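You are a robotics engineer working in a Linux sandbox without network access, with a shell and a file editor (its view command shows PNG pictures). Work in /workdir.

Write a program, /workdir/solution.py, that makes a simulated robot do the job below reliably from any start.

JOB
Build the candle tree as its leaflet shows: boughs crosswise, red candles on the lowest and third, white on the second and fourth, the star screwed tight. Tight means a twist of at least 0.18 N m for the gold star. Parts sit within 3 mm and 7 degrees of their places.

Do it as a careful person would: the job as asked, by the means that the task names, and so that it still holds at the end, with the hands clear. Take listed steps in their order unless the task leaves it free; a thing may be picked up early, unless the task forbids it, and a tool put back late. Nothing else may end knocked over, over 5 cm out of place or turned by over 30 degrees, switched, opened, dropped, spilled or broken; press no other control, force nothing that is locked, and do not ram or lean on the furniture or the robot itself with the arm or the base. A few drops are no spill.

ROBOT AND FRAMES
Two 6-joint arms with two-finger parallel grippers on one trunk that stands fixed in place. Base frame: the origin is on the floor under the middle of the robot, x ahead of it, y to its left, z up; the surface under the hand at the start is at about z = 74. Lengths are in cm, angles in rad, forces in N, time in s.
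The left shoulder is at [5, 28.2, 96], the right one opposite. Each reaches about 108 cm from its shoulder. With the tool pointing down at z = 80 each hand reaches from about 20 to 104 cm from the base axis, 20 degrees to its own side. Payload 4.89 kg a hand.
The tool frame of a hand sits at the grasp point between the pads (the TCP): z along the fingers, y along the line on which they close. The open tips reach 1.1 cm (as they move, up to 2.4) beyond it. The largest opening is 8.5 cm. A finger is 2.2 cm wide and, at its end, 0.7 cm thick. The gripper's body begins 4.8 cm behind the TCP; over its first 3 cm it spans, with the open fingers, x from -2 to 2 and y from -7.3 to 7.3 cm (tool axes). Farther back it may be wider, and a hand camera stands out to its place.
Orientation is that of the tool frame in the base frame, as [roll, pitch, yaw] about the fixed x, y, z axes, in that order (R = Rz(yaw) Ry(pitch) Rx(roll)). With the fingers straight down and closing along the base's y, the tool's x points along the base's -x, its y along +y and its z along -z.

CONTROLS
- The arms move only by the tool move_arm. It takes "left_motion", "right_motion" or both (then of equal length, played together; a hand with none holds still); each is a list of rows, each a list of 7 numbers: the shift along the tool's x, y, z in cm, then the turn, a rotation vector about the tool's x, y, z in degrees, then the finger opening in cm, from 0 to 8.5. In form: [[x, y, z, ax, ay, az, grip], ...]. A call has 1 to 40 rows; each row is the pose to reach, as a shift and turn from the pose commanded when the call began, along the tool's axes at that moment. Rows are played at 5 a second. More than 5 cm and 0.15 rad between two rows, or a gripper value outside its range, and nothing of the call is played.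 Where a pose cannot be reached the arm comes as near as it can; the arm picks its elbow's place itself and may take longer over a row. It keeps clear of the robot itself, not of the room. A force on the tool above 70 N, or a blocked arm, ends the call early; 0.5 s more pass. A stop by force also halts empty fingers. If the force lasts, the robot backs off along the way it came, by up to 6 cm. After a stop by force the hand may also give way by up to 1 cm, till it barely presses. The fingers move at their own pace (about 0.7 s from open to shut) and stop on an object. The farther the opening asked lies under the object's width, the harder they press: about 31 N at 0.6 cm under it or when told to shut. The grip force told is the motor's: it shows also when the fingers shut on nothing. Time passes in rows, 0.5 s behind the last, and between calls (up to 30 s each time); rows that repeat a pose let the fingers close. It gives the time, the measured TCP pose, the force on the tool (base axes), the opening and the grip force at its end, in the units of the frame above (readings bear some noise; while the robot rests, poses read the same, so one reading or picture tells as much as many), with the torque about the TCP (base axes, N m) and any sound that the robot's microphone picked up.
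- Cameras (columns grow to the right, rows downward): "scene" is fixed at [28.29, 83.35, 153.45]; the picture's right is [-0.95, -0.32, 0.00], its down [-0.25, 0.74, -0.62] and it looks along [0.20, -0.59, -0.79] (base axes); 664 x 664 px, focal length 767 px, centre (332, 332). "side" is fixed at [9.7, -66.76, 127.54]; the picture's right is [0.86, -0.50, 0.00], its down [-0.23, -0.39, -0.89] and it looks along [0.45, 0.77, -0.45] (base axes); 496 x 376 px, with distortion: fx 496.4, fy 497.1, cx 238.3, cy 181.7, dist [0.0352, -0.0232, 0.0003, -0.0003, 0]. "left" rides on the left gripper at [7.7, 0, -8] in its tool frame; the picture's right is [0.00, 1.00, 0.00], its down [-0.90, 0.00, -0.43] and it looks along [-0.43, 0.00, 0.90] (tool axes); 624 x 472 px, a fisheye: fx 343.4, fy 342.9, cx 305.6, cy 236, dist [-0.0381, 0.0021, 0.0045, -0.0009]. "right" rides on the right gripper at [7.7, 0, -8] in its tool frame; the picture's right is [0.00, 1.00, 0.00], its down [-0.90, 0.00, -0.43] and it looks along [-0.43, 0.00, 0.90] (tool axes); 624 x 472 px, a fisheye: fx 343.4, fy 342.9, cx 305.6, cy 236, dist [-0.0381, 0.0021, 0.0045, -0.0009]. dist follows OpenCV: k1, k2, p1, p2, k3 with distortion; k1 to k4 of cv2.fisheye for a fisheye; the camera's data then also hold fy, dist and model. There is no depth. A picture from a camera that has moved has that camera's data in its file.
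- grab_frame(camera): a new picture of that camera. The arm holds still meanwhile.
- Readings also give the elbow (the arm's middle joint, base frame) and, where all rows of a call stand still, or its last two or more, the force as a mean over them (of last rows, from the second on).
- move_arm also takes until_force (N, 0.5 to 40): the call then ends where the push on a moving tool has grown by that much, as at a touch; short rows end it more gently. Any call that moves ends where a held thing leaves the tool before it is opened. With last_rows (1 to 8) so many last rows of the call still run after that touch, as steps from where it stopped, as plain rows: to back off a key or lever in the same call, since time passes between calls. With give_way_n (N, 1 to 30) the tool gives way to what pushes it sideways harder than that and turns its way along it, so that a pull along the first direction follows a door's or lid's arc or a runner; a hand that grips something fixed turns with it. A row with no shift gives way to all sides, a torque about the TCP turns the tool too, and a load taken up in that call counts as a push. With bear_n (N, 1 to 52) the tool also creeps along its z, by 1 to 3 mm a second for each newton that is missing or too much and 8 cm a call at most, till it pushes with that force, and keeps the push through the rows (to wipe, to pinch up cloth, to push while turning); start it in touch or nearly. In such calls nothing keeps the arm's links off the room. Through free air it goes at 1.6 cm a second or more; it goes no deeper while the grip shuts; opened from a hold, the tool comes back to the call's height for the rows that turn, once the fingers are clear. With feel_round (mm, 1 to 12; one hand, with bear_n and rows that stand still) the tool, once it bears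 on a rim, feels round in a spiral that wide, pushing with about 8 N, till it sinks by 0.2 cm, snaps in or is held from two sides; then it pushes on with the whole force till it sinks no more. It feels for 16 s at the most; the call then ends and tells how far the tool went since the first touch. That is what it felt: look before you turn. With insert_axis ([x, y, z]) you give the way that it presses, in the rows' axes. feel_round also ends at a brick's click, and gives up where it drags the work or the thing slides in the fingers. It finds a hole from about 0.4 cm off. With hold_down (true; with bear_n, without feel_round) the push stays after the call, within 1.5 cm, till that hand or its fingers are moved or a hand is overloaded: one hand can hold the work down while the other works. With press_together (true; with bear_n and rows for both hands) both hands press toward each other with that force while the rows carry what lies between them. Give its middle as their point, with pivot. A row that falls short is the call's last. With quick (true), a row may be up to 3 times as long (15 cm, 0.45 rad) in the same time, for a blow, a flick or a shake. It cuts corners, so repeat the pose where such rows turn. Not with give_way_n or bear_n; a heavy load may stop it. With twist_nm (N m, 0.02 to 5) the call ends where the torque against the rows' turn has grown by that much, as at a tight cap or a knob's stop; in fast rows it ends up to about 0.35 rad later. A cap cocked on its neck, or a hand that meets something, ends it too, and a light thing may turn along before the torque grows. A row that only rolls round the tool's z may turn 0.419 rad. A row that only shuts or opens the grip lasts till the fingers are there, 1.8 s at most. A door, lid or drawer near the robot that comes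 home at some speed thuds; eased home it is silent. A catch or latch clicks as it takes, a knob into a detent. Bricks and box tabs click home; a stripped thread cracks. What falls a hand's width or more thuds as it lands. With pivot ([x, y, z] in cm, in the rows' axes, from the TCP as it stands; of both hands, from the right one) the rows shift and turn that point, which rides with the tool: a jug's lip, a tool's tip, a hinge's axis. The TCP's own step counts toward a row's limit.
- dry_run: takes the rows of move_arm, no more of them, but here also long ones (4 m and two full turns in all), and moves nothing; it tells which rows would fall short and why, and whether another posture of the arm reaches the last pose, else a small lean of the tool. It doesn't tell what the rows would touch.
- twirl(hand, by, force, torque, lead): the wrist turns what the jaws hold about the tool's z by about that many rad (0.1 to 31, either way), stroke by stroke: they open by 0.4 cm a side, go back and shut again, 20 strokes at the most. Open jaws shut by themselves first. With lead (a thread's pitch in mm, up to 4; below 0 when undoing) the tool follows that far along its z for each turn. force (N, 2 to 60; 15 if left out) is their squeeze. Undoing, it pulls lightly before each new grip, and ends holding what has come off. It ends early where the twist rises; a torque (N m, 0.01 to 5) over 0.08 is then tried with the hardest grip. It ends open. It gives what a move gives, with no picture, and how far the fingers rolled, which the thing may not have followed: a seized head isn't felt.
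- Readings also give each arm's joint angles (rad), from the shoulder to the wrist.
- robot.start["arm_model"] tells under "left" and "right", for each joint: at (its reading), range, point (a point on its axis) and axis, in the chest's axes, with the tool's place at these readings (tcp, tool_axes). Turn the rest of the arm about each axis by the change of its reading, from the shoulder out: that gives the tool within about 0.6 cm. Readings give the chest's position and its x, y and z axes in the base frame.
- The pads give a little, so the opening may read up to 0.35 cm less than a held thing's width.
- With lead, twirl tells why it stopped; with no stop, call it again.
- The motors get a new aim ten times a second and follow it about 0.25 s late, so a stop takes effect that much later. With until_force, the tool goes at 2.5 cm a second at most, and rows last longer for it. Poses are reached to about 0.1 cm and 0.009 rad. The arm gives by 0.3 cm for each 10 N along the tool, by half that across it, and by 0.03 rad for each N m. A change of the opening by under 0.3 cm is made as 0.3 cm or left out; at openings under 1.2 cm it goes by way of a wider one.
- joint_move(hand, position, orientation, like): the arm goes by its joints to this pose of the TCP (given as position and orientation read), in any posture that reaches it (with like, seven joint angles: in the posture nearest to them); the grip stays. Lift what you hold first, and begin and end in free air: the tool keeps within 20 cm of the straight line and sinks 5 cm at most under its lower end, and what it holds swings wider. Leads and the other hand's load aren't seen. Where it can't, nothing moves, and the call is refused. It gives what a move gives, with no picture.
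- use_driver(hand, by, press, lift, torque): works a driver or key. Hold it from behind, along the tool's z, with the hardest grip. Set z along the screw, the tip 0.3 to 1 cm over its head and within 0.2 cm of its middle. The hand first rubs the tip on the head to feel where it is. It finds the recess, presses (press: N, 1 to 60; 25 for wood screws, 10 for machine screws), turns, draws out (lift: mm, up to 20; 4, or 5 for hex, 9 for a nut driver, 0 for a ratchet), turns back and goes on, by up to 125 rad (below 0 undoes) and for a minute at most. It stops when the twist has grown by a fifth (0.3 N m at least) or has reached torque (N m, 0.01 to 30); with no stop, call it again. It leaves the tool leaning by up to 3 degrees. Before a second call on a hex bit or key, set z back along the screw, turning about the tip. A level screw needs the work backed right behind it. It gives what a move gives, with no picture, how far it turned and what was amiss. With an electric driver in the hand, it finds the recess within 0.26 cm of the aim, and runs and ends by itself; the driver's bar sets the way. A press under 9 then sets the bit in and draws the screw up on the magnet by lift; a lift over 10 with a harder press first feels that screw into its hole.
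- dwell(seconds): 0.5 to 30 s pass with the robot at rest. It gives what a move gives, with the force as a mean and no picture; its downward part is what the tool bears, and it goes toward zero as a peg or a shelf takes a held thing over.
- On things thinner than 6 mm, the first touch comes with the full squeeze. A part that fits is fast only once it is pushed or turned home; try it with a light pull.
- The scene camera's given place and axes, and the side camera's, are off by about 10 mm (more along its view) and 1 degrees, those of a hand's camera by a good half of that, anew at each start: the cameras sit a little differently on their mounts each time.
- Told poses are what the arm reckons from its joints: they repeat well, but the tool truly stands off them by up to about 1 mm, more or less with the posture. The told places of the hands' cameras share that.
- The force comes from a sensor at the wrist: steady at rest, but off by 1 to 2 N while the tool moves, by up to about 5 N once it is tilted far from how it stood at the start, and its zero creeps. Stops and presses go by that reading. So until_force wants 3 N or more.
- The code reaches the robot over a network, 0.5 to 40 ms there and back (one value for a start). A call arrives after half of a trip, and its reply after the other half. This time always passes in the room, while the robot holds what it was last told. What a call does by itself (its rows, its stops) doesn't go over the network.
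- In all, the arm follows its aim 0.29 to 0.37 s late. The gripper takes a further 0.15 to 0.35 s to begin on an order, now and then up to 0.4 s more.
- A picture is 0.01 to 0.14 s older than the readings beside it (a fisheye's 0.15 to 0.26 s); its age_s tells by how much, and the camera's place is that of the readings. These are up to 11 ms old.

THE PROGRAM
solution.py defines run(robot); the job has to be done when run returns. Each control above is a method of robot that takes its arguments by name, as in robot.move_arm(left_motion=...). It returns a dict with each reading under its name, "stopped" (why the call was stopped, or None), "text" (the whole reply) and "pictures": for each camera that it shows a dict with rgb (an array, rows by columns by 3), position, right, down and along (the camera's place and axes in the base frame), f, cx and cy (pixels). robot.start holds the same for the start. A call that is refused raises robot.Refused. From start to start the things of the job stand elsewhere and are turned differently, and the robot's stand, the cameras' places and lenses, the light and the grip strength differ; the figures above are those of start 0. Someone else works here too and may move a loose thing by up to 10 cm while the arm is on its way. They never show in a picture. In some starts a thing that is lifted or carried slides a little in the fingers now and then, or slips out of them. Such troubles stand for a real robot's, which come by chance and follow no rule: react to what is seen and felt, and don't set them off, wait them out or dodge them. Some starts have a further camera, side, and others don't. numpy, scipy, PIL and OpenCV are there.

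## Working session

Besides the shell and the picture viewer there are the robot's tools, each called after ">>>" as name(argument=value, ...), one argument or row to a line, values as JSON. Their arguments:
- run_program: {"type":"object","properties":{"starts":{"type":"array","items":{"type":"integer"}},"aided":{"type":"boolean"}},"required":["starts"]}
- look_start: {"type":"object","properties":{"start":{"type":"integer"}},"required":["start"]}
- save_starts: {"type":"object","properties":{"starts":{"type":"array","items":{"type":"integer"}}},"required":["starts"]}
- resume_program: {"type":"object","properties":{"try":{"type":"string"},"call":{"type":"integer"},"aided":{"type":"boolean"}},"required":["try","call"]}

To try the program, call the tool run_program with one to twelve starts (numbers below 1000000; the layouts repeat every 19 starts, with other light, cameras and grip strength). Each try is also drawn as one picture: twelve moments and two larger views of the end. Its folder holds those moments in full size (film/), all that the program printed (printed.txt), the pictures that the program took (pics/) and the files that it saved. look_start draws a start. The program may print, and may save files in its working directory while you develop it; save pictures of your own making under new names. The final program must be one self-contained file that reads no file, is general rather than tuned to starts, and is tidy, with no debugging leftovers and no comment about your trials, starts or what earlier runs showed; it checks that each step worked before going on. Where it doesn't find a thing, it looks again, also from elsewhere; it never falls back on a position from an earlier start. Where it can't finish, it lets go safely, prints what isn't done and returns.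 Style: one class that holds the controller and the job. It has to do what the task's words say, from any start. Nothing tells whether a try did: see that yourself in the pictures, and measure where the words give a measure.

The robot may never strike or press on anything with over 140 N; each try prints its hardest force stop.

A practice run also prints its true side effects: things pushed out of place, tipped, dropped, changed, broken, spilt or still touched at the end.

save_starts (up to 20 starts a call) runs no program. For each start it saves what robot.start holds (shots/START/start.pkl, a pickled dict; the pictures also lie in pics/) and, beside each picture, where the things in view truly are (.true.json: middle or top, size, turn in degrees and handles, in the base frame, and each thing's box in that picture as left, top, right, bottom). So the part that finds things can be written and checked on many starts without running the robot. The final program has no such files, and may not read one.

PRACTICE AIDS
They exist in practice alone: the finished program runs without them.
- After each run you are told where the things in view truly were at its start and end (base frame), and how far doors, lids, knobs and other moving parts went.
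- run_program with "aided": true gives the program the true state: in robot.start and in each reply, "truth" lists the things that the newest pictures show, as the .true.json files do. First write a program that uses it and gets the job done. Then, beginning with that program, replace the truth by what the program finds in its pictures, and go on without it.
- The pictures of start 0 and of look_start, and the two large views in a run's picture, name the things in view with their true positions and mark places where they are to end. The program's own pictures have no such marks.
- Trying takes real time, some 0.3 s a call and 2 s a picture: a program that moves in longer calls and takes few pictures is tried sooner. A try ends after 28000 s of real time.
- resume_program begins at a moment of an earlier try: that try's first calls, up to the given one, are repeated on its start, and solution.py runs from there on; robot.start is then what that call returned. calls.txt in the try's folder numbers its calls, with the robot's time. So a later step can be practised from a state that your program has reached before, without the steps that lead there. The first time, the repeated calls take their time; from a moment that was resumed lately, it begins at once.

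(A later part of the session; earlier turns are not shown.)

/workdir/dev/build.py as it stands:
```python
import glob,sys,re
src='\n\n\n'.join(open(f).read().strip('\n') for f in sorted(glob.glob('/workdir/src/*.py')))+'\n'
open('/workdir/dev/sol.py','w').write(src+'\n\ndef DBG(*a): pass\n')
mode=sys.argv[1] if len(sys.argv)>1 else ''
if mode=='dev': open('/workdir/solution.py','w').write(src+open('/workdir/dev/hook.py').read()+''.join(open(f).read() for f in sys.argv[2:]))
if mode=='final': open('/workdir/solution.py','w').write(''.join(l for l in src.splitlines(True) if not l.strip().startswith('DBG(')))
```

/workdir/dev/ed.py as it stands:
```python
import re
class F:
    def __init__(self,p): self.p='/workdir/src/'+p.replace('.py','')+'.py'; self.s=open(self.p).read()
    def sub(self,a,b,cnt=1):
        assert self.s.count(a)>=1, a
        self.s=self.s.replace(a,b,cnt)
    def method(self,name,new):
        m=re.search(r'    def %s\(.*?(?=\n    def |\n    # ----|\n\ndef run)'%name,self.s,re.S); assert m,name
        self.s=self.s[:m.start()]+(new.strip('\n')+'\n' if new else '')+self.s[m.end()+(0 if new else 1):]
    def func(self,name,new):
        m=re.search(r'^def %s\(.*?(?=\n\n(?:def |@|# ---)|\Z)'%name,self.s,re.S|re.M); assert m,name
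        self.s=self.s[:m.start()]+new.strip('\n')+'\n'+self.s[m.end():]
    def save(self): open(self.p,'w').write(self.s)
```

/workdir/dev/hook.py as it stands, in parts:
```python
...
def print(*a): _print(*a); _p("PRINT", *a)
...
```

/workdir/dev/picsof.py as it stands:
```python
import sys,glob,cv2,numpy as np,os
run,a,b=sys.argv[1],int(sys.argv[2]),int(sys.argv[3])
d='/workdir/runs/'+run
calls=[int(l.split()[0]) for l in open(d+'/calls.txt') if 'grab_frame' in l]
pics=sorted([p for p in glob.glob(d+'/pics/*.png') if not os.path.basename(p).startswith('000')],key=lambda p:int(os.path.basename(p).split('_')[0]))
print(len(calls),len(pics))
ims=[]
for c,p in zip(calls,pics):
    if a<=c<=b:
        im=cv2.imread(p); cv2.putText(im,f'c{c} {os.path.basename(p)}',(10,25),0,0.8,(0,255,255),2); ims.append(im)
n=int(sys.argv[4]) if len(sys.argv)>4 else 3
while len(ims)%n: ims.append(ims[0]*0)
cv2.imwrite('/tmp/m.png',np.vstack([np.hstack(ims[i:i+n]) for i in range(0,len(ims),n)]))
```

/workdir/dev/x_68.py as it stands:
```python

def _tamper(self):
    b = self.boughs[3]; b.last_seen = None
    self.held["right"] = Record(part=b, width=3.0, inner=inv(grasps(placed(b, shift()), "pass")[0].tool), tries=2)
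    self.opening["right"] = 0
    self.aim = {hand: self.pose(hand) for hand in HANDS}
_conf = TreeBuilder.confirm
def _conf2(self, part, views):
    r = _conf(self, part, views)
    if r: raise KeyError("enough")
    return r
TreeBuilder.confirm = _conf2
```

```bash
cd /workdir && python - <<'E'
import glob,re,numpy as np
P=[]
for f in sorted(glob.glob('runs/04[3-7]*/log.txt')):
    T=[l for l in open(f) if l.startswith(('thread','seated'))]
    seq=[]
    for l in T:
        if l.startswith('seated'):
            if max(s[2] for s in seq)>3: print(f[5:16],[(s[0][0],s[1],s[3]) for s in seq],l[:12])
            seq=[]; continue
        x=[float(v) for v in re.findall(r'-?\d+\.?\d*',l)]
        seq.append((l.split()[1],x[0],np.hypot(x[1],x[2]),x[1:3])); P.append(seq[-1][2])
P=np.array(P); print(len(P),np.percentile(P,[50,90,99]),(P>3).sum())
E
```

```text
043_start43 [('T', 21.13, [3.2, -1.6]), ('T', 20.44, [0.9, -0.9]), ('T', 19.11, [0.8, -0.9]), ('T', 13.56, [0.3, 0.1]), ('T', 7.62, [-1.3, 2.5]), ('T', 3.81, [0.9, -0.6])] seated True 
043_start43 [('T', 21.21, [0.3, -3.1]), ('T', 20.4, [-1.0, 0.1]), ('T', 19.12, [0.6, 0.0]), ('T', 16.1, [0.5, -0.3])] seated True 
043_start43 [('T', 21.12, [2.1, -2.6]), ('T', 20.46, [-0.2, -2.6]), ('T', 19.11, [-0.2, 0.2]), ('T', 18.67, [-1.1, 0.8])] seated True 
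043_start44 [('F', 22.75, [0.6, -0.2]), ('F', 22.31, [0.5, -0.3]), ('T', 21.49, [3.8, 2.4]), ('F', 21.54, [4.3, 2.6]), ('F', 21.49, [3.3, 2.8]), ('F', 21.46, [4.2, 2.1])] seated False
043_start45 [('T', 21.19, [1.4, -3.2]), ('T', 20.43, [0.1, -0.6]), ('T', 19.1, [0.2, 0.1]), ('T', 13.62, [0.6, -0.1]), ('T', 7.58, [0.5, -0.2]), ('T', 3.82, [0.6, 0.1])] seated True 
043_start45 [('T', 21.05, [-0.5, -0.1]), ('T', 20.44, [2.8, 2.2]), ('T', 19.18, [2.6, -1.4]), ('T', 13.55, [0.0, 0.5]), ('T', 8.71, [-0.4, 0.4])] seated True 
043_start47 [('T', 21.08, [-2.0, -2.7]), ('T', 20.45, [0.1, 0.2]), ('T', 19.09, [-0.1, -0.6]), ('T', 13.65, [-0.1, -0.1]), ('T', 7.65, [0.0, -0.9]), ('T', 5.0, [0.0, -0.6])] seated True 
043_start50 [('T', 21.12, [-1.0, -1.1]), ('T', 20.52, [2.5, -2.5]), ('T', 19.51, [-0.8, -4.3]), ('F', 19.11, [3.7, 1.0]), ('F', 18.71, [2.0, 2.3])] seated False
043_start50 [('T', 21.15, [-0.4, -2.3]), ('T', 20.72, [-0.2, -4.4]), ('F', 20.11, [-1.2, -3.9]), ('F', 20.06, [-2.3, -2.9])] seated False
043_start50 [('T', 21.19, [-2.0, -2.2]), ('T', 20.59, [1.4, -4.1]), ('F', 20.09, [-0.6, -4.0]), ('F', 20.05, [0.5, -3.7])] seated False
043_start50 [('T', 21.19, [-1.2, -2.1]), ('T', 20.67, [2.0, -2.3]), ('T', 19.62, [-1.2, -5.8]), ('F', 17.42, [3.3, 1.1]), ('F', 16.84, [3.6, 1.3])] seated False
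043_start50 [('T', 21.13, [1.3, -0.2]), ('T', 20.52, [3.1, -1.6]), ('T', 19.19, [0.4, 0.6]), ('T', 13.61, [0.3, 0.4]), ('T', 7.53, [0.3, -0.2])] seated True 
043_start50 [('T', 21.04, [0.3, 0.2]), ('T', 20.39, [0.1, -0.3]), ('T', 19.17, [1.8, -2.7]), ('T', 13.64, [0.2, 0.6]), ('T', 12.42, [-0.3, 0.2])] seated True 
043_start54 [('T', 21.01, [0.5, 0.0]), ('T', 20.42, [1.0, -0.6]), ('T', 19.14, [3.3, 0.4]), ('T', 16.05, [0.5, 0.2])] seated True 
043_start55 [('T', 21.06, [0.5, 0.3]), ('T', 20.44, [0.2, 0.0]), ('T', 19.11, [0.0, -0.2]), ('T', 16.14, [-3.1, -3.1])] seated True 
044_start46 [('T', 21.05, [-2.7, -1.6]), ('T', 20.42, [-0.5, 0.0]), ('T', 19.05, [-0.1, -0.1]), ('T', 13.63, [0.0, 0.2]), ('T', 7.49, [0.0, 0.2])] seated True 
046_start62 [('T', 21.26, [1.1, 1.4]), ('T', 20.62, [2.9, 1.8]), ('T', 19.2, [2.0, 2.1]), ('T', 13.63, [0.4, -0.2]), ('T', 7.67, [-0.1, -0.2]), ('T', 5.0, [-0.2, 0.1])] seated True 
046_start63 [('T', 21.04, [0.2, 1.1]), ('T', 20.42, [-0.1, 0.6]), ('T', 19.1, [0.1, 0.1]), ('T', 13.59, [0.0, 0.4]), ('T', 7.56, [-0.2, 0.6]), ('T', 3.82, [-1.9, 2.9])] seated True 
046_start63 [('T', 21.19, [1.7, 2.4]), ('T', 20.39, [0.3, 0.4]), ('T', 19.16, [2.6, 2.1]), ('T', 13.6, [-0.6, 0.5]), ('T', 7.63, [-0.1, 0.2]), ('T', 4.97, [-0.2, 0.7])] seated True 
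047_start5/ [('T', 21.17, [0.4, 2.1]), ('T', 20.47, [0.2, 2.3]), ('T', 19.15, [-1.6, 3.1]), ('T', 13.56, [0.3, -0.8]), ('T', 7.61, [0.1, 0.3]), ('T', 5.02, [-0.2, -0.4])] seated True 
047_start5/ [('T', 20.97, [0.7, 0.1]), ('T', 20.4, [0.0, 0.4]), ('T', 19.17, [2.8, 2.2]), ('T', 13.56, [0.0, 0.4]), ('T', 12.36, [0.0, 0.2])] seated True 
1252 [0.5        1.27984158 3.77964238] 34
```

```bash
cd /workdir/dev && cat > e.py <<'E'
from ed import F
f=F('6_job')
f.sub('''        grip, spread = inv(held.inner), (0.05, 0.05, 0.25, 0.2, swivel, 0.2)
''','''        grip, spread = inv(held.inner), (0.2 if held.part.kind == "bough" else 0.05, 0.05, 0.25, 0.2, swivel, 0.2)
''')
f.sub('''            if went:
                stages.pop(0)
            else:
                snags += 1''','''            if went and norm(push) > 3.5 and snags < 1.5:
                snags += 0.5  # it rubs, and is eased over before it goes on
            elif went:
                stages.pop(0)
            else:
                snags += 1''')
f.save()
E
python e.py; cd .. && sed -i 's/raise KeyError("enough")/self.failures = 99; raise RuntimeError("enough")/' dev/x_68.py && python dev/resume.py runs/048_start68/snap12.pkl dev/x_68.py
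```

```text
(no output)
```

>>> resume_program(
  try="048_start68",
  call=524,
  aided=true,
)

```text
start 68: the program ran to its end; ended at 899 s after 18 calls; force stops 0; side effects: none; picture: runs/050_start68/film.png
truly, at the start (base frame, cm): red tree stand middle [63.8, 12.4, 85.5], turned 167.0 degrees; longest green bough middle [60.9, 49.9, 74.6], turned 2.0 degrees; red candle middle [63.2, 0.8, 77.3], turned 90.0 degrees; red candle middle [67.7, -3.7, 77.3], turned 90.0 degrees; wooden bead middle [51.4, 25.3, 75.2], turned 94.0 degrees; long green bough middle [57.6, 61.0, 74.6], turned -1.0 degrees; white candle middle [63.2, -8.2, 77.3], turned 90.0 degrees; white candle middle [67.7, -12.7, 77.3], turned 90.0 degrees; wooden bead middle [51.9, -3.2, 75.2], turned 141.0 degrees; middle green bough middle [54.9, 44.2, 74.6], turned -2.0 degrees; red candle middle [63.2, -12.7, 77.3], turned 90.0 degrees; red candle middle [67.7, 0.8, 77.3], turned 90.0 degrees; wooden bead middle [40.9, 9.5, 75.2], turned 104.0 degrees; short green bough middle [50.5, 55.8, 74.6], turned 1.0 degrees; white candle middle [63.2, -3.7, 77.3], turned 90.0 degrees; white candle middle [67.7, -8.2, 77.3], turned 90.0 degrees
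truly, at the end (base frame, cm): red tree stand middle [61.5, 13.4, 85.5], turned 165.0 degrees; longest green bough middle [61.5, 13.4, 77.8], turned -105.0 degrees; red candle middle [64.5, 24.4, 80.2], turned 75.0 degrees; red candle middle [59.5, 6.2, 87.6], turned 75.0 degrees; wooden bead middle [61.5, 13.5, 79.6], turned 61.0 degrees; long green bough middle [61.6, 13.4, 81.5], turned 164.0 degrees; white candle middle [70.6, 10.8, 83.9], turned -150.0 degrees; white candle middle [67.7, -12.8, 77.3], turned 90.0 degrees; wooden bead middle [61.6, 13.4, 87.0], turned 143.0 degrees; middle green bough middle [61.6, 13.4, 85.2], turned 74.0 degrees; red candle middle [63.6, 20.5, 87.6], turned 119.0 degrees; red candle middle [58.6, 2.4, 80.2], turned 30.0 degrees; wooden bead middle [40.9, 9.5, 75.2], turned 104.0 degrees; short green bough middle [61.5, 13.4, 88.9], turned 165.0 degrees; white candle middle [52.5, 15.9, 83.9], turned -151.0 degrees; white candle middle [67.7, -8.3, 77.3], turned 90.0 degrees
The job is not done: enough.
Not on the tree: 10 cm bough, star, white candle, white candle, bead, bead
```

```bash
cd /workdir && grep -v " mv \| look" runs/050_start68/log.txt | cut -c1-200 | head -40 | sed 's/  */ /g'
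```

```text
held [ 0.02 -0.06 0.03 0. 0.44 -0.13] 0.85 true (array([-0.12, -0.07, 0.04]), 165.0, 1)
 tree [-0.15 -0.13] 0.70 true [-0.05 -0.13]
thread True 21.03 [-1.7 0.7 0.7] [0. 0.] 0.05
thread True 20.34 [-0.4 0.3 -0.2] [-0.05 0.02] 0.10
thread True 19.13 [-0.6 0.5 0.5] [-0.05 0.02] 0.13
thread True 14.92 [-0.7 0.4 0.4] [-0.05 0.02] 0.04
seated True 0.06 [-0.2 -0.1 1.2]
sits 14 cm bough [-0.07 0.07 -0.07 -1.33 0.26 -0.07] 0.94 1.00
ADDED 14 cm bough (array([-0.05, -0.13, 0. ]), 165.0, 0) stand (array([-0.05, -0.13, 0.05]), 165.0, 0) t 892 cpu 1
PRINT The job is not done: enough.
PRINT Not on the tree: 10 cm bough, star, white candle, white candle, bead, bead
MEM 132
```

```bash
cd /workdir && python dev/build.py dev
```

```text
(no output)
```

>>> run_program(
  starts=[78,79,80,81,82,83,84,85,86,87],
)

```text
start 78: the program ran to its end; ended at 363 s after 173 calls; force stops 0; side effects: none; picture: runs/051_start78/film.png
truly, at the start (base frame, cm): red tree stand middle [46.0, 18.0, 85.5], turned -168.0 degrees; longest green bough middle [45.4, 46.7, 74.6], turned 9.0 degrees; red candle middle [58.4, -5.8, 77.3], turned 82.0 degrees; red candle middle [62.2, -10.9, 77.3], turned 82.0 degrees; wooden bead middle [56.9, 1.2, 75.2], turned 28.0 degrees; long green bough middle [48.0, 54.8, 74.6], turned -2.0 degrees; white candle middle [57.1, -14.7, 77.3], turned 82.0 degrees; white candle middle [61.0, -19.8, 77.3], turned 82.0 degrees; wooden bead middle [45.8, 5.5, 75.2], turned 53.0 degrees; middle green bough middle [50.6, 39.0, 74.6], turned -3.0 degrees; red candle middle [56.5, -19.2, 77.3], turned 82.0 degrees; red candle middle [62.9, -6.4, 77.3], turned 82.0 degrees; wooden bead middle [51.0, -28.8, 75.2], turned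 -136.0 degrees; short green bough middle [46.2, 31.8, 74.6], turned 175.0 degrees; white candle middle [57.8, -10.2, 77.3], turned 82.0 degrees; white candle middle [61.6, -15.3, 77.3], turned 82.0 degrees
truly, at the end (base frame, cm): red tree stand middle [37.4, 21.8, 85.5], turned -170.0 degrees; longest green bough middle [76.9, -32.0, 74.6], turned 130.0 degrees; red candle middle [58.4, -5.8, 77.3], turned 82.0 degrees; red candle middle [62.2, -10.9, 77.3], turned 82.0 degrees; wooden bead middle [56.9, 1.2, 75.2], turned 28.0 degrees; long green bough middle [48.0, 54.8, 74.6], turned -2.0 degrees; white candle middle [57.1, -14.7, 77.3], turned 82.0 degrees; white candle middle [61.0, -19.8, 77.3], turned 82.0 degrees; wooden bead middle [45.8, 5.5, 75.2], turned 53.0 degrees; middle green bough middle [50.6, 39.0, 74.6], turned -3.0 degrees; red candle middle [56.5, -19.2, 77.3], turned 82.0 degrees; red candle middle [62.9, -6.4, 77.3], turned 82.0 degrees; wooden bead middle [51.0, -28.8, 75.2], turned -136.0 degrees; short green bough middle [65.0, 46.0, 74.6], turned -95.0 degrees; white candle middle [57.8, -10.2, 77.3], turned 82.0 degrees; white candle middle [61.6, -15.3, 77.3], turned 82.0 degrees
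Trying again: the stand is not where it was.
Trying again: the left hand was stopped on its way.
Trying again: the left hand was stopped on its way.
Trying again: the left hand was stopped on its way.
Trying again: the left hand was stopped on its way.
Trying again: the left hand was stopped on its way.
Trying again: the left hand was stopped on its way.
Trying again: the left hand was stopped on its way.
Trying again: the left hand was stopped on its way.
Trying again: the left hand was stopped on its way.
Trying again: the left hand was stopped on its way.
Trying again: the left hand was stopped on its way.
The job is not done: the left hand was stopped on its way.
Not on the tree: 26 cm bough, 22 cm bough, 18 cm bough, 14 cm bough, 10 cm bough, star, red candle, white candle, red candle, white candle, red candle, white candle, red candle, white candle, bead, bead, bead, bead, bead
Trying again: the left hand was stopped on its way.

start 79: the program ran to its end; ended at 1351 s after 787 calls; force stops 0; side effects: none; picture: runs/051_start79/film.png
truly, at the start (base frame, cm): red tree stand middle [51.3, 13.0, 85.5], turned 138.0 degrees; longest green bough middle [54.8, 39.1, 74.6], turned 1.0 degrees; red candle middle [58.6, -10.2, 77.3], turned 90.0 degrees; red candle middle [63.1, -14.7, 77.3], turned 90.0 degrees; wooden bead middle [34.5, 24.4, 75.2], turned 115.0 degrees; long green bough middle [47.9, 50.9, 74.6], turned -1.0 degrees; white candle middle [58.6, -19.2, 77.3], turned 90.0 degrees; white candle middle [63.1, -23.7, 77.3], turned 90.0 degrees; wooden bead middle [50.2, -24.1, 75.2], turned -123.0 degrees; middle green bough middle [49.2, 26.1, 74.6], turned -1.0 degrees; red candle middle [58.6, -23.7, 77.3], turned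 90.0 degrees; red candle middle [63.1, -10.2, 77.3], turned 90.0 degrees; wooden bead middle [44.9, -26.7, 75.2], turned 2.0 degrees; short green bough middle [52.2, 45.1, 74.6], turned 0.0 degrees; white candle middle [58.6, -14.7, 77.3], turned 90.0 degrees; white candle middle [63.1, -19.2, 77.3], turned 90.0 degrees
truly, at the end (base frame, cm): red tree stand middle [51.3, 13.0, 85.5], turned 138.0 degrees; longest green bough middle [51.3, 13.0, 77.8], turned 48.0 degrees; red candle middle [46.3, 7.6, 87.6], turned 152.0 degrees; red candle middle [56.3, 18.5, 87.6], turned 93.0 degrees; wooden bead middle [51.3, 13.1, 83.3], turned -153.0 degrees; long green bough middle [51.3, 13.0, 81.5], turned 137.0 degrees; white candle middle [55.3, 9.4, 91.3], turned 76.0 degrees; white candle middle [44.3, 19.4, 83.9], turned -178.0 degrees; wooden bead middle [51.3, 13.0, 90.7], turned -65.0 degrees; middle green bough middle [51.3, 13.0, 85.2], turned 47.0 degrees; red candle middle [43.7, 4.6, 80.2], turned 3.0 degrees; red candle middle [59.0, 21.5, 80.2], turned 3.0 degrees; wooden bead middle [51.3, 13.1, 87.0], turned -132.0 degrees; short green bough middle [51.3, 13.0, 88.9], turned -43.0 degrees; white candle middle [47.3, 16.7, 91.3], turned 166.0 degrees; white candle middle [58.1, 6.7, 83.9], turned 48.0 degrees
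Trying again: the 18 cm bough is not where it was.
The candle tree is built and its star is tight.

start 80: the program ran to its end; ended at 1384 s after 808 calls; force stops 0; side effects: none; picture: runs/051_start80/film.png
truly, at the start (base frame, cm): red tree stand middle [55.8, 18.1, 85.5], turned -95.0 degrees; longest green bough middle [64.6, 55.4, 74.6], turned -3.0 degrees; red candle middle [55.0, 5.9, 77.3], turned 69.0 degrees; red candle middle [57.7, 0.1, 77.3], turned 69.0 degrees; wooden bead middle [38.6, 4.7, 75.2], turned -167.0 degrees; long green bough middle [43.7, 63.3, 74.6], turned 6.0 degrees; white candle middle [51.9, -2.5, 77.3], turned 69.0 degrees; white candle middle [54.5, -8.3, 77.3], turned 69.0 degrees; wooden bead middle [59.2, -14.8, 75.2], turned -31.0 degrees; middle green bough middle [57.1, 36.4, 74.6], turned 79.0 degrees; red candle middle [50.3, -6.7, 77.3], turned 69.0 degrees; red candle middle [59.2, 4.4, 77.3], turned 69.0 degrees; wooden bead middle [49.0, 35.0, 75.2], turned -145.0 degrees; short green bough middle [64.6, 41.0, 74.6], turned 98.0 degrees; white candle middle [53.4, 1.7, 77.3], turned 69.0 degrees; white candle middle [56.1, -4.1, 77.3], turned 69.0 degrees
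truly, at the end (base frame, cm): red tree stand middle [54.8, 20.4, 85.5], turned -94.0 degrees; longest green bough middle [54.8, 20.5, 77.8], turned -4.0 degrees; red candle middle [43.4, 21.3, 80.2], turned 138.0 degrees; red candle middle [47.4, 21.0, 87.6], turned 83.0 degrees; wooden bead middle [54.8, 20.4, 90.7], turned -51.0 degrees; long green bough middle [54.8, 20.4, 81.5], turned -95.0 degrees; white candle middle [55.5, 29.7, 83.9], turned 113.0 degrees; white candle middle [54.3, 15.1, 91.3], turned 98.0 degrees; wooden bead middle [54.9, 20.4, 94.4], turned 71.0 degrees; middle green bough middle [54.8, 20.4, 85.2], turned 175.0 degrees; red candle middle [62.2, 19.8, 87.6], turned 122.0 degrees; red candle middle [66.1, 19.6, 80.2], turned 66.0 degrees; wooden bead middle [54.9, 20.4, 79.6], turned -151.0 degrees; short green bough middle [54.8, 20.4, 88.9], turned -95.0 degrees; white candle middle [54.0, 11.0, 83.9], turned 113.0 degrees; white candle middle [55.3, 25.8, 91.3], turned -21.0 degrees
The candle tree is built and its star is tight.

start 81: the program ran to its end; ended at 1368 s after 800 calls; force stops 0; side effects: none; picture: runs/051_start81/film.png
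truly, at the start (base frame, cm): red tree stand middle [45.3, 25.1, 85.5], turned 123.0 degrees; longest green bough middle [38.8, 49.8, 74.6], turned 1.0 degrees; red candle middle [48.9, 2.3, 77.3], turned 92.0 degrees; red candle middle [53.6, -2.1, 77.3], turned 92.0 degrees; wooden bead middle [32.8, 12.2, 75.2], turned -166.0 degrees; long green bough middle [44.6, 61.7, 74.6], turned -5.0 degrees; white candle middle [49.2, -6.7, 77.3], turned 92.0 degrees; white candle middle [53.9, -11.0, 77.3], turned 92.0 degrees; wooden bead middle [30.3, -18.5, 75.2], turned 61.0 degrees; middle green bough middle [39.9, 43.7, 74.6], turned 9.0 degrees; red candle middle [49.4, -11.2, 77.3], turned 92.0 degrees; red candle middle [53.4, 2.4, 77.3], turned 92.0 degrees; wooden bead middle [49.4, -23.4, 75.2], turned -108.0 degrees; short green bough middle [38.8, 55.1, 74.6], turned -5.0 degrees; white candle middle [49.1, -2.2, 77.3], turned 92.0 degrees; white candle middle [53.7, -6.6, 77.3], turned 92.0 degrees
truly, at the end (base frame, cm): red tree stand middle [45.3, 25.1, 85.5], turned 123.0 degrees; longest green bough middle [45.3, 25.1, 77.8], turned -57.0 degrees; red candle middle [39.2, 34.7, 80.2], turned 168.0 degrees; red candle middle [41.4, 31.4, 87.6], turned 122.0 degrees; wooden bead middle [45.3, 25.1, 83.3], turned -179.0 degrees; long green bough middle [45.3, 25.1, 81.5], turned 37.0 degrees; white candle middle [37.8, 19.5, 83.9], turned 85.0 degrees; white candle middle [40.7, 22.2, 91.3], turned 153.0 degrees; wooden bead middle [45.4, 25.1, 94.4], turned -131.0 degrees; middle green bough middle [45.3, 25.1, 85.2], turned -58.0 degrees; red candle middle [51.5, 15.5, 80.2], turned 169.0 degrees; red candle middle [49.2, 18.9, 87.6], turned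 122.0 degrees; wooden bead middle [45.4, 25.1, 90.7], turned -57.0 degrees; short green bough middle [45.3, 25.1, 88.9], turned -148.0 degrees; white candle middle [52.8, 30.8, 83.9], turned -6.0 degrees; white candle middle [49.9, 27.9, 91.3], turned 95.0 degrees
Trying again: the bead is not where it was.
The candle tree is built and its star is tight.

start 82: the program ran to its end; ended at 1783 s after 904 calls; force stops 0; side effects: none; picture: runs/051_start82/film.png
truly, at the start (base frame, cm): red tree stand middle [42.1, 16.9, 85.5], turned 85.0 degrees; longest green bough middle [38.0, 48.8, 74.6], turned -3.0 degrees; red candle middle [47.8, 1.9, 77.3], turned 93.0 degrees; red candle middle [52.5, -2.4, 77.3], turned 93.0 degrees; wooden bead middle [32.1, 30.1, 75.2], turned 103.0 degrees; long green bough middle [35.2, 61.6, 74.6], turned 0.0 degrees; white candle middle [48.3, -7.1, 77.3], turned 93.0 degrees; white candle middle [53.0, -11.4, 77.3], turned 93.0 degrees; wooden bead middle [31.0, -3.9, 75.2], turned 135.0 degrees; middle green bough middle [46.1, 40.3, 74.6], turned 4.0 degrees; red candle middle [48.5, -11.6, 77.3], turned 93.0 degrees; red candle middle [52.3, 2.1, 77.3], turned 93.0 degrees; wooden bead middle [37.2, -16.5, 75.2], turned -39.0 degrees; short green bough middle [41.8, 55.7, 74.6], turned -10.0 degrees; white candle middle [48.0, -2.6, 77.3], turned 93.0 degrees; white candle middle [52.7, -6.9, 77.3], turned 93.0 degrees
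truly, at the end (base frame, cm): red tree stand middle [38.9, 21.8, 85.5], turned 84.0 degrees; longest green bough middle [38.9, 21.9, 77.8], turned 174.0 degrees; red candle middle [50.3, 20.8, 80.2], turned -139.0 degrees; red candle middle [46.3, 21.0, 87.6], turned 73.0 degrees; wooden bead middle [38.9, 21.9, 79.6], turned -36.0 degrees; long green bough middle [38.9, 21.8, 81.5], turned -96.0 degrees; white candle middle [39.5, 27.2, 91.3], turned 148.0 degrees; white candle middle [38.0, 12.5, 83.9], turned 175.0 degrees; wooden bead middle [39.0, 21.8, 87.0], turned -3.0 degrees; middle green bough middle [38.9, 21.8, 85.2], turned -6.0 degrees; red candle middle [27.6, 23.0, 80.2], turned 176.0 degrees; red candle middle [31.6, 22.6, 87.6], turned 174.0 degrees; wooden bead middle [38.9, 21.8, 90.7], turned 61.0 degrees; short green bough middle [38.9, 21.8, 88.9], turned 84.0 degrees; white candle middle [39.8, 31.2, 83.9], turned 176.0 degrees; white candle middle [38.3, 16.4, 91.3], turned 177.0 degrees
Trying again: the 26 cm bough does not go down the post.
Trying again: there is no room to handle the 26 cm bough.
Trying again: there is no room to handle the 26 cm bough.
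Trying again: there is no room to handle the 26 cm bough.
The candle tree is built and its star is tight.

start 83: the program ran to its end; ended at 1470 s after 837 calls; force stops 0; side effects: none; picture: runs/051_start83/film.png
truly, at the start (base frame, cm): red tree stand middle [45.1, 16.5, 85.5], turned -88.0 degrees; longest green bough middle [46.5, 46.0, 74.6], turned 10.0 degrees; red candle middle [54.9, -4.7, 77.3], turned 88.0 degrees; red candle middle [59.3, -9.3, 77.3], turned 88.0 degrees; wooden bead middle [53.6, -25.3, 75.2], turned 105.0 degrees; long green bough middle [52.8, 53.8, 74.6], turned 5.0 degrees; white candle middle [54.7, -13.7, 77.3], turned 88.0 degrees; white candle middle [59.0, -18.3, 77.3], turned 88.0 degrees; wooden bead middle [43.0, 3.8, 75.2], turned 45.0 degrees; middle green bough middle [46.0, 38.3, 74.6], turned -3.0 degrees; red candle middle [54.5, -18.2, 77.3], turned 88.0 degrees; red candle middle [59.4, -4.8, 77.3], turned 88.0 degrees; wooden bead middle [40.7, -7.8, 75.2], turned 97.0 degrees; short green bough middle [36.4, 29.8, 74.6], turned -149.0 degrees; white candle middle [54.8, -9.2, 77.3], turned 88.0 degrees; white candle middle [59.2, -13.8, 77.3], turned 88.0 degrees
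truly, at the end (base frame, cm): red tree stand middle [45.1, 16.5, 85.5], turned -88.0 degrees; longest green bough middle [45.1, 16.4, 77.8], turned -88.0 degrees; red candle middle [44.7, 27.8, 80.2], turned 46.0 degrees; red candle middle [44.9, 23.8, 87.6], turned 2.0 degrees; wooden bead middle [45.1, 16.5, 94.4], turned 46.0 degrees; long green bough middle [45.1, 16.5, 81.5], turned -178.0 degrees; white candle middle [50.5, 16.6, 91.3], turned 58.0 degrees; white candle middle [35.7, 16.1, 83.9], turned -43.0 degrees; wooden bead middle [45.1, 16.4, 83.3], turned 149.0 degrees; middle green bough middle [45.1, 16.5, 85.2], turned 92.0 degrees; red candle middle [45.4, 5.1, 80.2], turned 137.0 degrees; red candle middle [45.3, 9.0, 87.6], turned 31.0 degrees; wooden bead middle [45.1, 16.4, 87.0], turned -172.0 degrees; short green bough middle [45.1, 16.5, 88.9], turned 1.0 degrees; white candle middle [39.7, 16.3, 91.3], turned 178.0 degrees; white candle middle [54.5, 16.8, 83.9], turned 92.0 degrees
Trying again: the 26 cm bough is not where it was.
The candle tree is built and its star is tight.

start 84: the program ran to its end; ended at 1478 s after 867 calls; force stops 0; side effects: none; picture: runs/051_start84/film.png
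truly, at the start (base frame, cm): red tree stand middle [52.6, 24.0, 85.5], turned -152.0 degrees; longest green bough middle [45.6, 44.0, 74.6], turned 1.0 degrees; red candle middle [49.2, -4.1, 77.3], turned 106.0 degrees; red candle middle [54.7, -7.2, 77.3], turned 106.0 degrees; wooden bead middle [40.0, 15.8, 75.2], turned 144.0 degrees; long green bough middle [48.2, 57.3, 74.6], turned 3.0 degrees; white candle middle [51.6, -12.7, 77.3], turned 106.0 degrees; white candle middle [57.2, -15.8, 77.3], turned 106.0 degrees; wooden bead middle [56.9, 5.6, 75.2], turned -178.0 degrees; middle green bough middle [37.7, 37.0, 74.6], turned 6.0 degrees; red candle middle [52.9, -17.1, 77.3], turned 106.0 degrees; red candle middle [53.5, -2.8, 77.3], turned 106.0 degrees; wooden bead middle [32.5, -22.1, 75.2], turned 153.0 degrees; short green bough middle [45.8, 50.2, 74.6], turned -11.0 degrees; white candle middle [50.4, -8.4, 77.3], turned 106.0 degrees; white candle middle [56.0, -11.5, 77.3], turned 106.0 degrees
truly, at the end (base frame, cm): red tree stand middle [49.1, 14.9, 85.5], turned -151.0 degrees; longest green bough middle [49.1, 14.9, 77.8], turned -61.0 degrees; red candle middle [43.7, 24.9, 80.2], turned 164.0 degrees; red candle middle [52.6, 8.4, 87.6], turned 118.0 degrees; wooden bead middle [49.1, 14.9, 79.6], turned 144.0 degrees; long green bough middle [49.1, 14.9, 81.5], turned -151.0 degrees; white candle middle [53.8, 17.4, 91.3], turned 88.0 degrees; white candle middle [40.8, 10.4, 83.9], turned 119.0 degrees; wooden bead middle [49.1, 14.9, 87.0], turned -163.0 degrees; middle green bough middle [49.1, 14.9, 85.2], turned -62.0 degrees; red candle middle [45.6, 21.4, 87.6], turned 118.0 degrees; red candle middle [54.5, 4.9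, 80.2], turned 163.0 degrees; wooden bead middle [49.1, 14.9, 90.7], turned -132.0 degrees; short green bough middle [49.1, 14.8, 88.9], turned 29.0 degrees; white candle middle [57.3, 19.4, 83.9], turned 73.0 degrees; white candle middle [44.3, 12.3, 91.3], turned 103.0 degrees
Trying again: the stand is not where it was.
Trying again: the bead slipped out of the fingers.
The candle tree is built and its star is tight.

start 85: the program ran to its end; ended at 1264 s after 746 calls; force stops 0; side effects: none; picture: runs/051_start85/film.png
truly, at the start (base frame, cm): red tree stand middle [61.2, 23.2, 85.5], turned 152.0 degrees; longest green bough middle [55.5, 44.9, 74.6], turned 2.0 degrees; red candle middle [59.4, -3.1, 77.3], turned 63.0 degrees; red candle middle [61.3, -9.1, 77.3], turned 63.0 degrees; wooden bead middle [44.3, 2.0, 75.2], turned -176.0 degrees; long green bough middle [62.9, 56.1, 74.6], turned 3.0 degrees; white candle middle [55.3, -11.1, 77.3], turned 63.0 degrees; white candle middle [57.2, -17.1, 77.3], turned 63.0 degrees; wooden bead middle [48.5, 12.5, 75.2], turned -58.0 degrees; middle green bough middle [49.0, 37.0, 74.6], turned -11.0 degrees; red candle middle [53.2, -15.1, 77.3], turned 63.0 degrees; red candle middle [63.4, -5.1, 77.3], turned 63.0 degrees; wooden bead middle [51.5, -27.0, 75.2], turned -158.0 degrees; short green bough middle [57.1, 50.7, 74.6], turned -1.0 degrees; white candle middle [57.3, -7.1, 77.3], turned 63.0 degrees; white candle middle [59.3, -13.1, 77.3], turned 63.0 degrees
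truly, at the end (base frame, cm): red tree stand middle [61.2, 23.2, 85.5], turned 151.0 degrees; longest green bough middle [61.1, 23.2, 77.8], turned 61.0 degrees; red candle middle [64.9, 29.6, 87.6], turned 49.0 degrees; red candle middle [57.5, 16.7, 87.6], turned 78.0 degrees; wooden bead middle [61.2, 23.1, 90.7], turned -115.0 degrees; long green bough middle [61.2, 23.2, 81.5], turned 151.0 degrees; white candle middle [53.0, 27.7, 83.9], turned 107.0 degrees; white candle middle [65.8, 20.5, 91.3], turned 64.0 degrees; wooden bead middle [61.2, 23.2, 79.6], turned -55.0 degrees; middle green bough middle [61.2, 23.2, 85.2], turned 60.0 degrees; red candle middle [55.7, 13.2, 80.2], turned 17.0 degrees; red candle middle [66.6, 33.1, 80.2], turned 19.0 degrees; wooden bead middle [61.2, 23.2, 94.4], turned -95.0 degrees; short green bough middle [61.2, 23.2, 88.9], turned -30.0 degrees; white candle middle [56.5, 25.8, 91.3], turned 34.0 degrees; white candle middle [69.5, 18.6, 83.9], turned 94.0 degrees
The candle tree is built and its star is tight.

start 86: the program ran to its end; ended at 2028 s after 1183 calls; force stops 0; side effects: none; picture: runs/051_start86/film.png
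truly, at the start (base frame, cm): red tree stand middle [38.8, 27.1, 85.5], turned 178.0 degrees; longest green bough middle [57.3, 54.7, 74.6], turned -4.0 degrees; red candle middle [51.6, 2.9, 77.3], turned 73.0 degrees; red candle middle [54.6, -2.7, 77.3], turned 73.0 degrees; wooden bead middle [49.8, 23.3, 75.2], turned -102.0 degrees; long green bough middle [42.6, 67.3, 74.6], turned 2.0 degrees; white candle middle [49.0, -5.7, 77.3], turned 73.0 degrees; white candle middle [52.0, -11.3, 77.3], turned 73.0 degrees; wooden bead middle [39.7, 15.1, 75.2], turned 147.0 degrees; middle green bough middle [38.8, 41.7, 74.6], turned 24.0 degrees; red candle middle [47.7, -10.0, 77.3], turned 73.0 degrees; red candle middle [55.9, 1.6, 77.3], turned 73.0 degrees; wooden bead middle [61.2, -17.7, 75.2], turned 5.0 degrees; short green bough middle [48.1, 62.2, 74.6], turned -1.0 degrees; white candle middle [50.3, -1.4, 77.3], turned 73.0 degrees; white candle middle [53.3, -7.0, 77.3], turned 73.0 degrees
truly, at the end (base frame, cm): red tree stand middle [38.8, 27.1, 85.5], turned 178.0 degrees; longest green bough middle [38.8, 27.0, 77.8], turned 178.0 degrees; red candle middle [50.2, 26.6, 80.2], turned 131.0 degrees; red candle middle [31.4, 27.4, 87.6], turned 86.0 degrees; wooden bead middle [38.8, 27.1, 90.7], turned -108.0 degrees; long green bough middle [38.8, 27.0, 81.5], turned 88.0 degrees; white candle middle [39.1, 32.5, 91.3], turned -18.0 degrees; white candle middle [38.5, 17.7, 83.9], turned 43.0 degrees; wooden bead middle [38.9, 27.0, 79.6], turned -7.0 degrees; middle green bough middle [38.8, 27.1, 85.2], turned -2.0 degrees; red candle middle [46.3, 26.8, 87.6], turned -4.0 degrees; red candle middle [27.5, 27.5, 80.2], turned -48.0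 degrees; wooden bead middle [38.8, 27.1, 87.0], turned -57.0 degrees; short green bough middle [38.8, 27.1, 88.9], turned -93.0 degrees; white candle middle [39.1, 36.4, 83.9], turned 88.0 degrees; white candle middle [38.6, 21.7, 91.3], turned 175.0 degrees
Trying again: the 10 cm bough does not go down the post.
Trying again: the 10 cm bough does not go down the post.
Trying again: the 10 cm bough does not go down the post.
Trying again: the 10 cm bough does not go down the post.
Trying again: the 10 cm bough does not go down the post.
Trying again: the 10 cm bough does not go down the post.
The candle tree is built and its star is tight.

start 87: the program ran to its end; ended at 1377 s after 807 calls; force stops 0; side effects: none; picture: runs/051_start87/film.png
truly, at the start (base frame, cm): red tree stand middle [63.8, 12.4, 85.5], turned 167.0 degrees; longest green bough middle [60.9, 49.9, 74.6], turned 2.0 degrees; red candle middle [63.2, 0.8, 77.3], turned 90.0 degrees; red candle middle [67.7, -3.7, 77.3], turned 90.0 degrees; wooden bead middle [51.4, 25.3, 75.2], turned 94.0 degrees; long green bough middle [57.6, 61.0, 74.6], turned -1.0 degrees; white candle middle [63.2, -8.2, 77.3], turned 90.0 degrees; white candle middle [67.7, -12.7, 77.3], turned 90.0 degrees; wooden bead middle [51.9, -3.2, 75.2], turned 141.0 degrees; middle green bough middle [54.9, 44.2, 74.6], turned -2.0 degrees; red candle middle [63.2, -12.7, 77.3], turned 90.0 degrees; red candle middle [67.7, 0.8, 77.3], turned 90.0 degrees; wooden bead middle [40.9, 9.5, 75.2], turned 104.0 degrees; short green bough middle [50.5, 55.8, 74.6], turned 1.0 degrees; white candle middle [63.2, -3.7, 77.3], turned 90.0 degrees; white candle middle [67.7, -8.2, 77.3], turned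 90.0 degrees
truly, at the end (base frame, cm): red tree stand middle [61.4, 13.4, 85.5], turned 167.0 degrees; longest green bough middle [61.4, 13.5, 77.8], turned -103.0 degrees; red candle middle [64.0, 24.6, 80.2], turned 78.0 degrees; red candle middle [59.7, 6.3, 87.6], turned 50.0 degrees; wooden bead middle [61.5, 13.4, 79.6], turned 172.0 degrees; long green bough middle [61.4, 13.5, 81.5], turned 166.0 degrees; white candle middle [70.5, 11.2, 83.9], turned 122.0 degrees; white candle middle [56.2, 14.7, 91.3], turned 147.0 degrees; wooden bead middle [61.5, 13.5, 87.0], turned -144.0 degrees; middle green bough middle [61.5, 13.5, 85.2], turned 76.0 degrees; red candle middle [63.2, 20.7, 87.6], turned 121.0 degrees; red candle middle [58.9, 2.4, 80.2], turned 32.0 degrees; wooden bead middle [61.5, 13.4, 90.7], turned 165.0 degrees; short green bough middle [61.4, 13.4, 88.9], turned 166.0 degrees; white candle middle [52.3, 15.6, 83.9], turned -148.0 degrees; white candle middle [66.7, 12.1, 91.3], turned 127.0 degrees
Trying again: the 22 cm bough slipped out of the fingers.
The candle tree is built and its star is tight.
```

```bash
cd /workdir && grep -v "^    cand\| look\|^     " runs/051_start78/log.txt | sed 's/  */ /g; s/array//g' | awk '/^plan/{p=1} p' | cut -c1-190 | grep -v "^ mv.* w [0-9.]* $" | head -60
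```

```text
plan 26 cm bough 12 ('left', 3.36, [([ 49.7 , 47.49, 2.82, -31.16, -2.49, -168.12]), ([ 42.61, 14.67, 6.02, 9.35, -19.59, 50.45])])
aside 14 cm bough [65. 46. 0.6] -0.06
locate 14 cm bough 0.97 1.00 0.99
locate 14 cm bough 0.96 0.99 0.95
closed 14 cm bough None [-0.3 0.1 0. ] 22.40
 mv l t179 c103 [64.99 46.04 2.43] e [-0.06 -0.04 -0.2 -0.07 -0.04 -0.06] F [0.1, 0.2, 0.6] w 3.00 stopped in row 8 (left hand): the force 
costs [0.79 0.01 0.01 0.76 0.01 0.01] False
costs [0.76 0.01 0.04 0.79 0.01 0.01] False
site [1.5902317109720285, 1.6152317109720284]
plan 26 cm bough 12 ('left', 3.36, [([ 49.7 , 47.49, 2.82, -31.16, -2.49, -168.12]), ([ 42.61, 14.67, 6.02, 9.35, -19.59, 50.45])])
locate 26 cm bough 0.96 0.98 0.97
locate 26 cm bough 0.96 0.95 0.93
closed 26 cm bough None [-0.4 0.8 0.1] 21.90
held [-0.02 0.08 0.16 0. -0.37 -0.14] 0.95 true None
 tree [ 0.05 -0.17] 0.15 true None
stock [] cpu 59
PRINT Trying again: the stand is not where it was.
PRINT Trying again: the left hand was stopped on its way.
PRINT Trying again: the left hand was stopped on its way.
PRINT Trying again: the left hand was stopped on its way.
PRINT Trying again: the left hand was stopped on its way.
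PRINT Trying again: the left hand was stopped on its way.
PRINT Trying again: the left hand was stopped on its way.
PRINT Trying again: the left hand was stopped on its way.
PRINT Trying again: the left hand was stopped on its way.
PRINT Trying again: the left hand was stopped on its way.
PRINT Trying again: the left hand was stopped on its way.
PRINT Trying again: the left hand was stopped on its way.
PRINT The job is not done: the left hand was stopped on its way.
PRINT Not on the tree: 26 cm bough, 22 cm bough, 18 cm bough, 14 cm bough, 10 cm bough, star, red candle, white candle, red candle, white candle, red candle, white candle, red candle, white 
PRINT Trying again: the left hand was stopped on its way.
 mv l t311 c170 [ 74.14 -28.71 2.49] e [-0.12 0.03 -0.29 0.08 -0.2 0.07] F [0.5, -0.7, 1.6] w 3.00 stopped in row 9 (left hand): the force 
MEM 272
```

View /workdir/runs/051_start78/film.png

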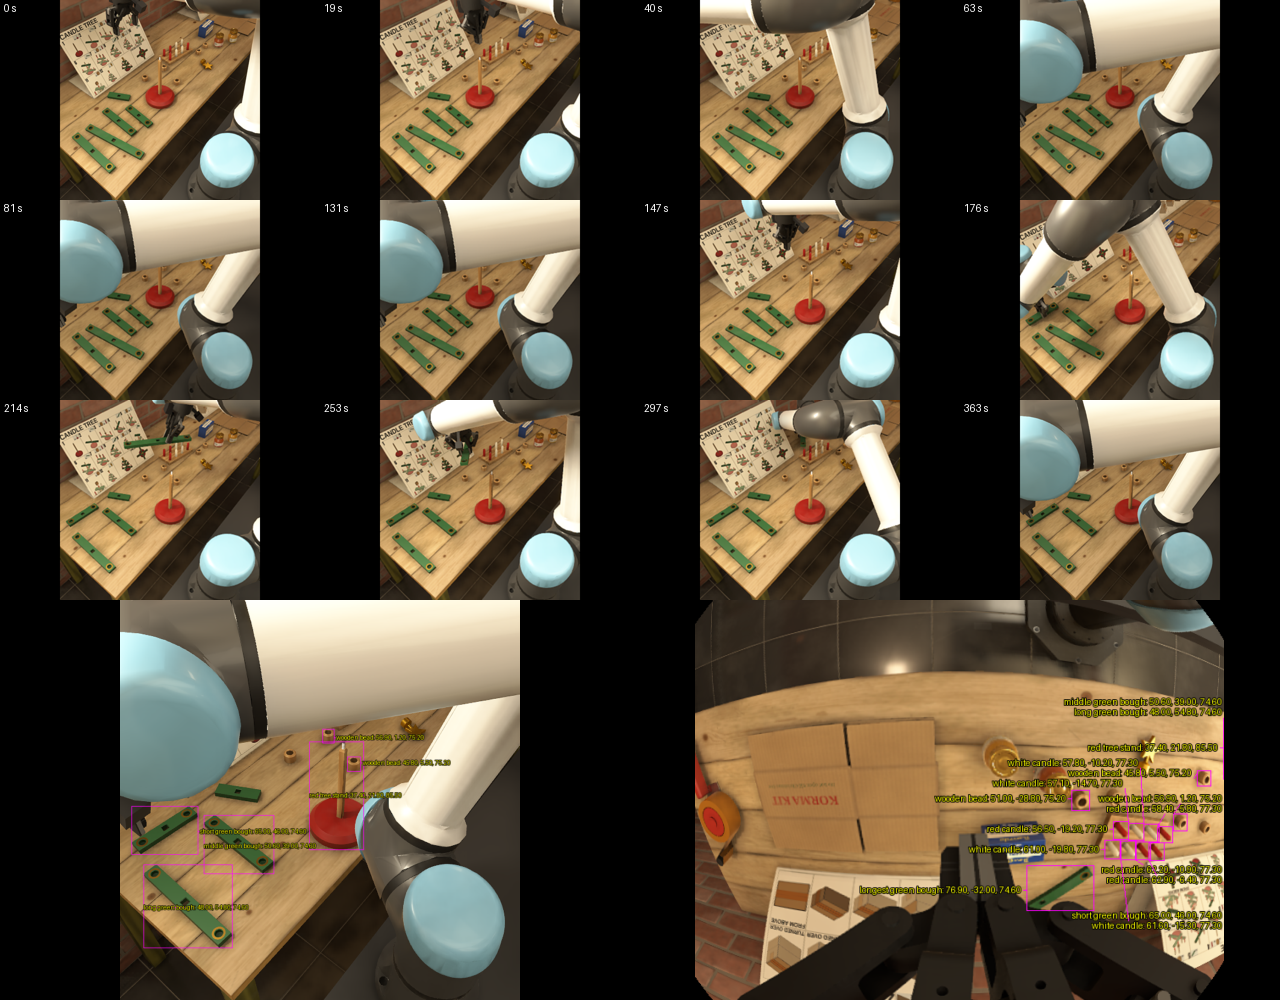

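```bash
cd /workdir && grep -n "^post\|^  tree" runs/051_start78/log.txt; grep -v "^    cand\|^     " runs/051_start78/log.txt | sed 's/  */ /g; s/array//g; s/ F \[.*\] w/ w/' > /tmp/l; grep -B12 "^post" /tmp/l | cut -c1-60;  awk '/stand is not where/{p=1} p' /tmp/l | cut -c1-130 | grep -v PRINT| head -34; python dev/picsof.py 051_start78 74 90 2
```

```text
127:  tree [-0. -0.] 0.96 true None
134:post [45.38 18.09] -38.97 None
179:  tree [ 0.05 -0.17] 0.15 true None
cal right [-0.62 0.25 0.15 -0.2 -0.02 0.44] 0.06
stock [] cpu 41
 mv r t132 c74 [ 37. -51. 38.] e [ 0.02 0.06 0.05 -0.09 -0.1
 mv l t135 c75 [53.67 18.04 30.1 ] e [ 0. -0.02 -0.02 0.09 0
 look 23
 tree [-0. -0.] 0.96 true None
 mv l t137 c78 [54.87 18.03 25.1 ] e [-0.02 0.05 -0.05 0.09 
 look 24
 mv l t139 c81 [53.07 19.07 25.1 ] e [-0.07 0.01 -0.04 0.21 
 look 25
 mv l t141 c84 [53.07 16.99 25.1 ] e [-0.01 0.03 -0.03 0.09 
 look 26
post [45.38 18.09] -38.97 None
 mv l t253 c141 [ 70.92 -21.63 6.68] e [ 29.4 -14.61 -25.49 -2.83 7.42 -38.79] w 3.00 
 mv l t255 c142 [54.96 18.2 21.41] e [-0.01 -0.09 -0.08 -0.92 0.94 -0.1 ] w 3.00 
 mv l t258 c143 [ 71.15 -18.64 6.68] e [ 26.02 -16.62 -24.31 -3.79 8.03 -41.31] w 3.00 
 mv l t260 c144 [54.93 18.18 21.45] e [ 0.02 -0.13 -0.13 -1.15 1.41 -0.32] w 3.00 
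 mv l t263 c145 [ 71.13 -18.64 6.68] e [ 26.3 -16.7 -24.58 -3.9 8.86 -41.84] w 3.00 
 mv l t265 c146 [54.86 18.13 21.55] e [-0.02 -0.14 -0.12 -1.54 1.71 -0.35] w 3.00 
 mv l t268 c147 [ 71.11 -18.64 6.68] e [ 26.6 -16.76 -25.27 -5.19 9.87 -42. ] w 3.00 
 mv l t269 c148 [54.79 18.08 21.63] e [-2.31 -0.61 0.92 1.51 -3.18 2.88] w 3.00 
 mv l t270 c149 [ 71.33 -18.65 6.68] e [ 25.78 -18.59 -24.95 -5.92 9.66 -44.69] w 3.00 
 mv l t271 c150 [55.9 15.94 20.99] e [ 0.01 -0.02 0.05 0.06 -0.21 -0.18] w 3.00 
 mv l t273 c151 [ 71.32 -18.65 6.68] e [ 25.85 -18.59 -24.97 -6.1 9.73 -45.04] w 3.00 
 mv l t274 c152 [55.9 15.94 20.98] e [ 0.01 -0.01 0.04 0.04 -0.16 -0.13] w 3.00 
 mv l t275 c153 [ 71.32 -18.65 6.68] e [ 25.86 -18.57 -24.98 -6.09 9.73 -45.01] w 3.00 
 mv l t276 c154 [55.89 15.93 20.97] e [ 0.01 -0.01 0.03 0.03 -0.12 -0.1 ] w 3.00 
 mv l t278 c155 [ 71.32 -18.65 6.68] e [ 25.87 -18.55 -24.98 -6.08 9.73 -44.99] w 3.00 
 mv l t278 c156 [55.89 15.93 20.97] e [ 0.01 -0.01 0.02 0.02 -0.09 -0.08] w 3.00 
 mv l t280 c157 [ 71.32 -18.65 6.68] e [ 25.87 -18.54 -24.98 -6.08 9.73 -44.97] w 3.00 
 mv l t281 c158 [55.89 15.93 20.96] e [ 0. -0.01 0.02 0.02 -0.07 -0.06] w 3.00 
 mv l t282 c159 [ 71.32 -18.65 6.68] e [ 25.88 -18.53 -24.98 -6.08 9.73 -44.96] w 3.00 
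 mv l t283 c160 [55.89 15.93 20.96] e [ 0. -0. 0.01 0.01 -0.05 -0.04] w 3.00 
 mv l t285 c161 [ 71.32 -18.65 6.68] e [ 25.88 -18.53 -24.98 -6.07 9.74 -44.95] w 3.00 
 mv l t286 c162 [55.88 15.93 20.95] e [ 0. -0. 0.01 0.01 -0.04 -0.03] w 3.00 
 mv l t287 c163 [ 71.32 -18.65 6.68] e [ 25.88 -18.52 -24.99 -6.07 9.74 -44.94] w 3.00 
 mv l t288 c164 [55.88 15.93 20.95] e [ 0. -0. 0.01 0.01 -0.03 -0.02] w 3.00 
 mv r t292 c165 [ 37. -51. 38.] e [ 0.09 0. -0.03 0.09 0.17 0.09] w 0.00 
 mv l t297 c166 [ 74.14 -19.7 6.68] e [ 1.58 0.14 1.96 -1.11 2.81 0.41] w 3.00 
 mv l t301 c167 [ 74.14 -19.7 10.53] e [-0.04 0.05 0.1 -0.55 0.41 0.17] w 3.00 
 mv l t306 c168 [ 74.14 -28.7 6.68] e [-0.01 -0. 0.04 -0.09 0.12 0.02] w 3.00 
 mv l t308 c169 [ 74.14 -28.71 3.29] e [ 0.04 -0.01 0.03 -0.06 0.09 0.01] w 3.00 
 mv l t311 c170 [ 74.14 -28.71 2.49] e [-0.12 0.03 -0.29 0.08 -0.2 0.07] w 3.00 stopped in row 9 (left hand): the force 
 mv l t312 c171 [ 74.13 -28.69 2.75] e [-0.05 0.02 -0.04 0.04 0.37 -0. ] w 4.22 
 mv l t315 c172 [ 74.13 -28.69 6.75] e [-0.02 0.02 -0.03 0.04 0.37 -0. ] w 4.22 
 mv l t363 c173 [37. 63. 38.] e [-0.32 0.03 -0.23 0.09 -0.11 0.21] w 4.22 
MEM 272
38 38
```

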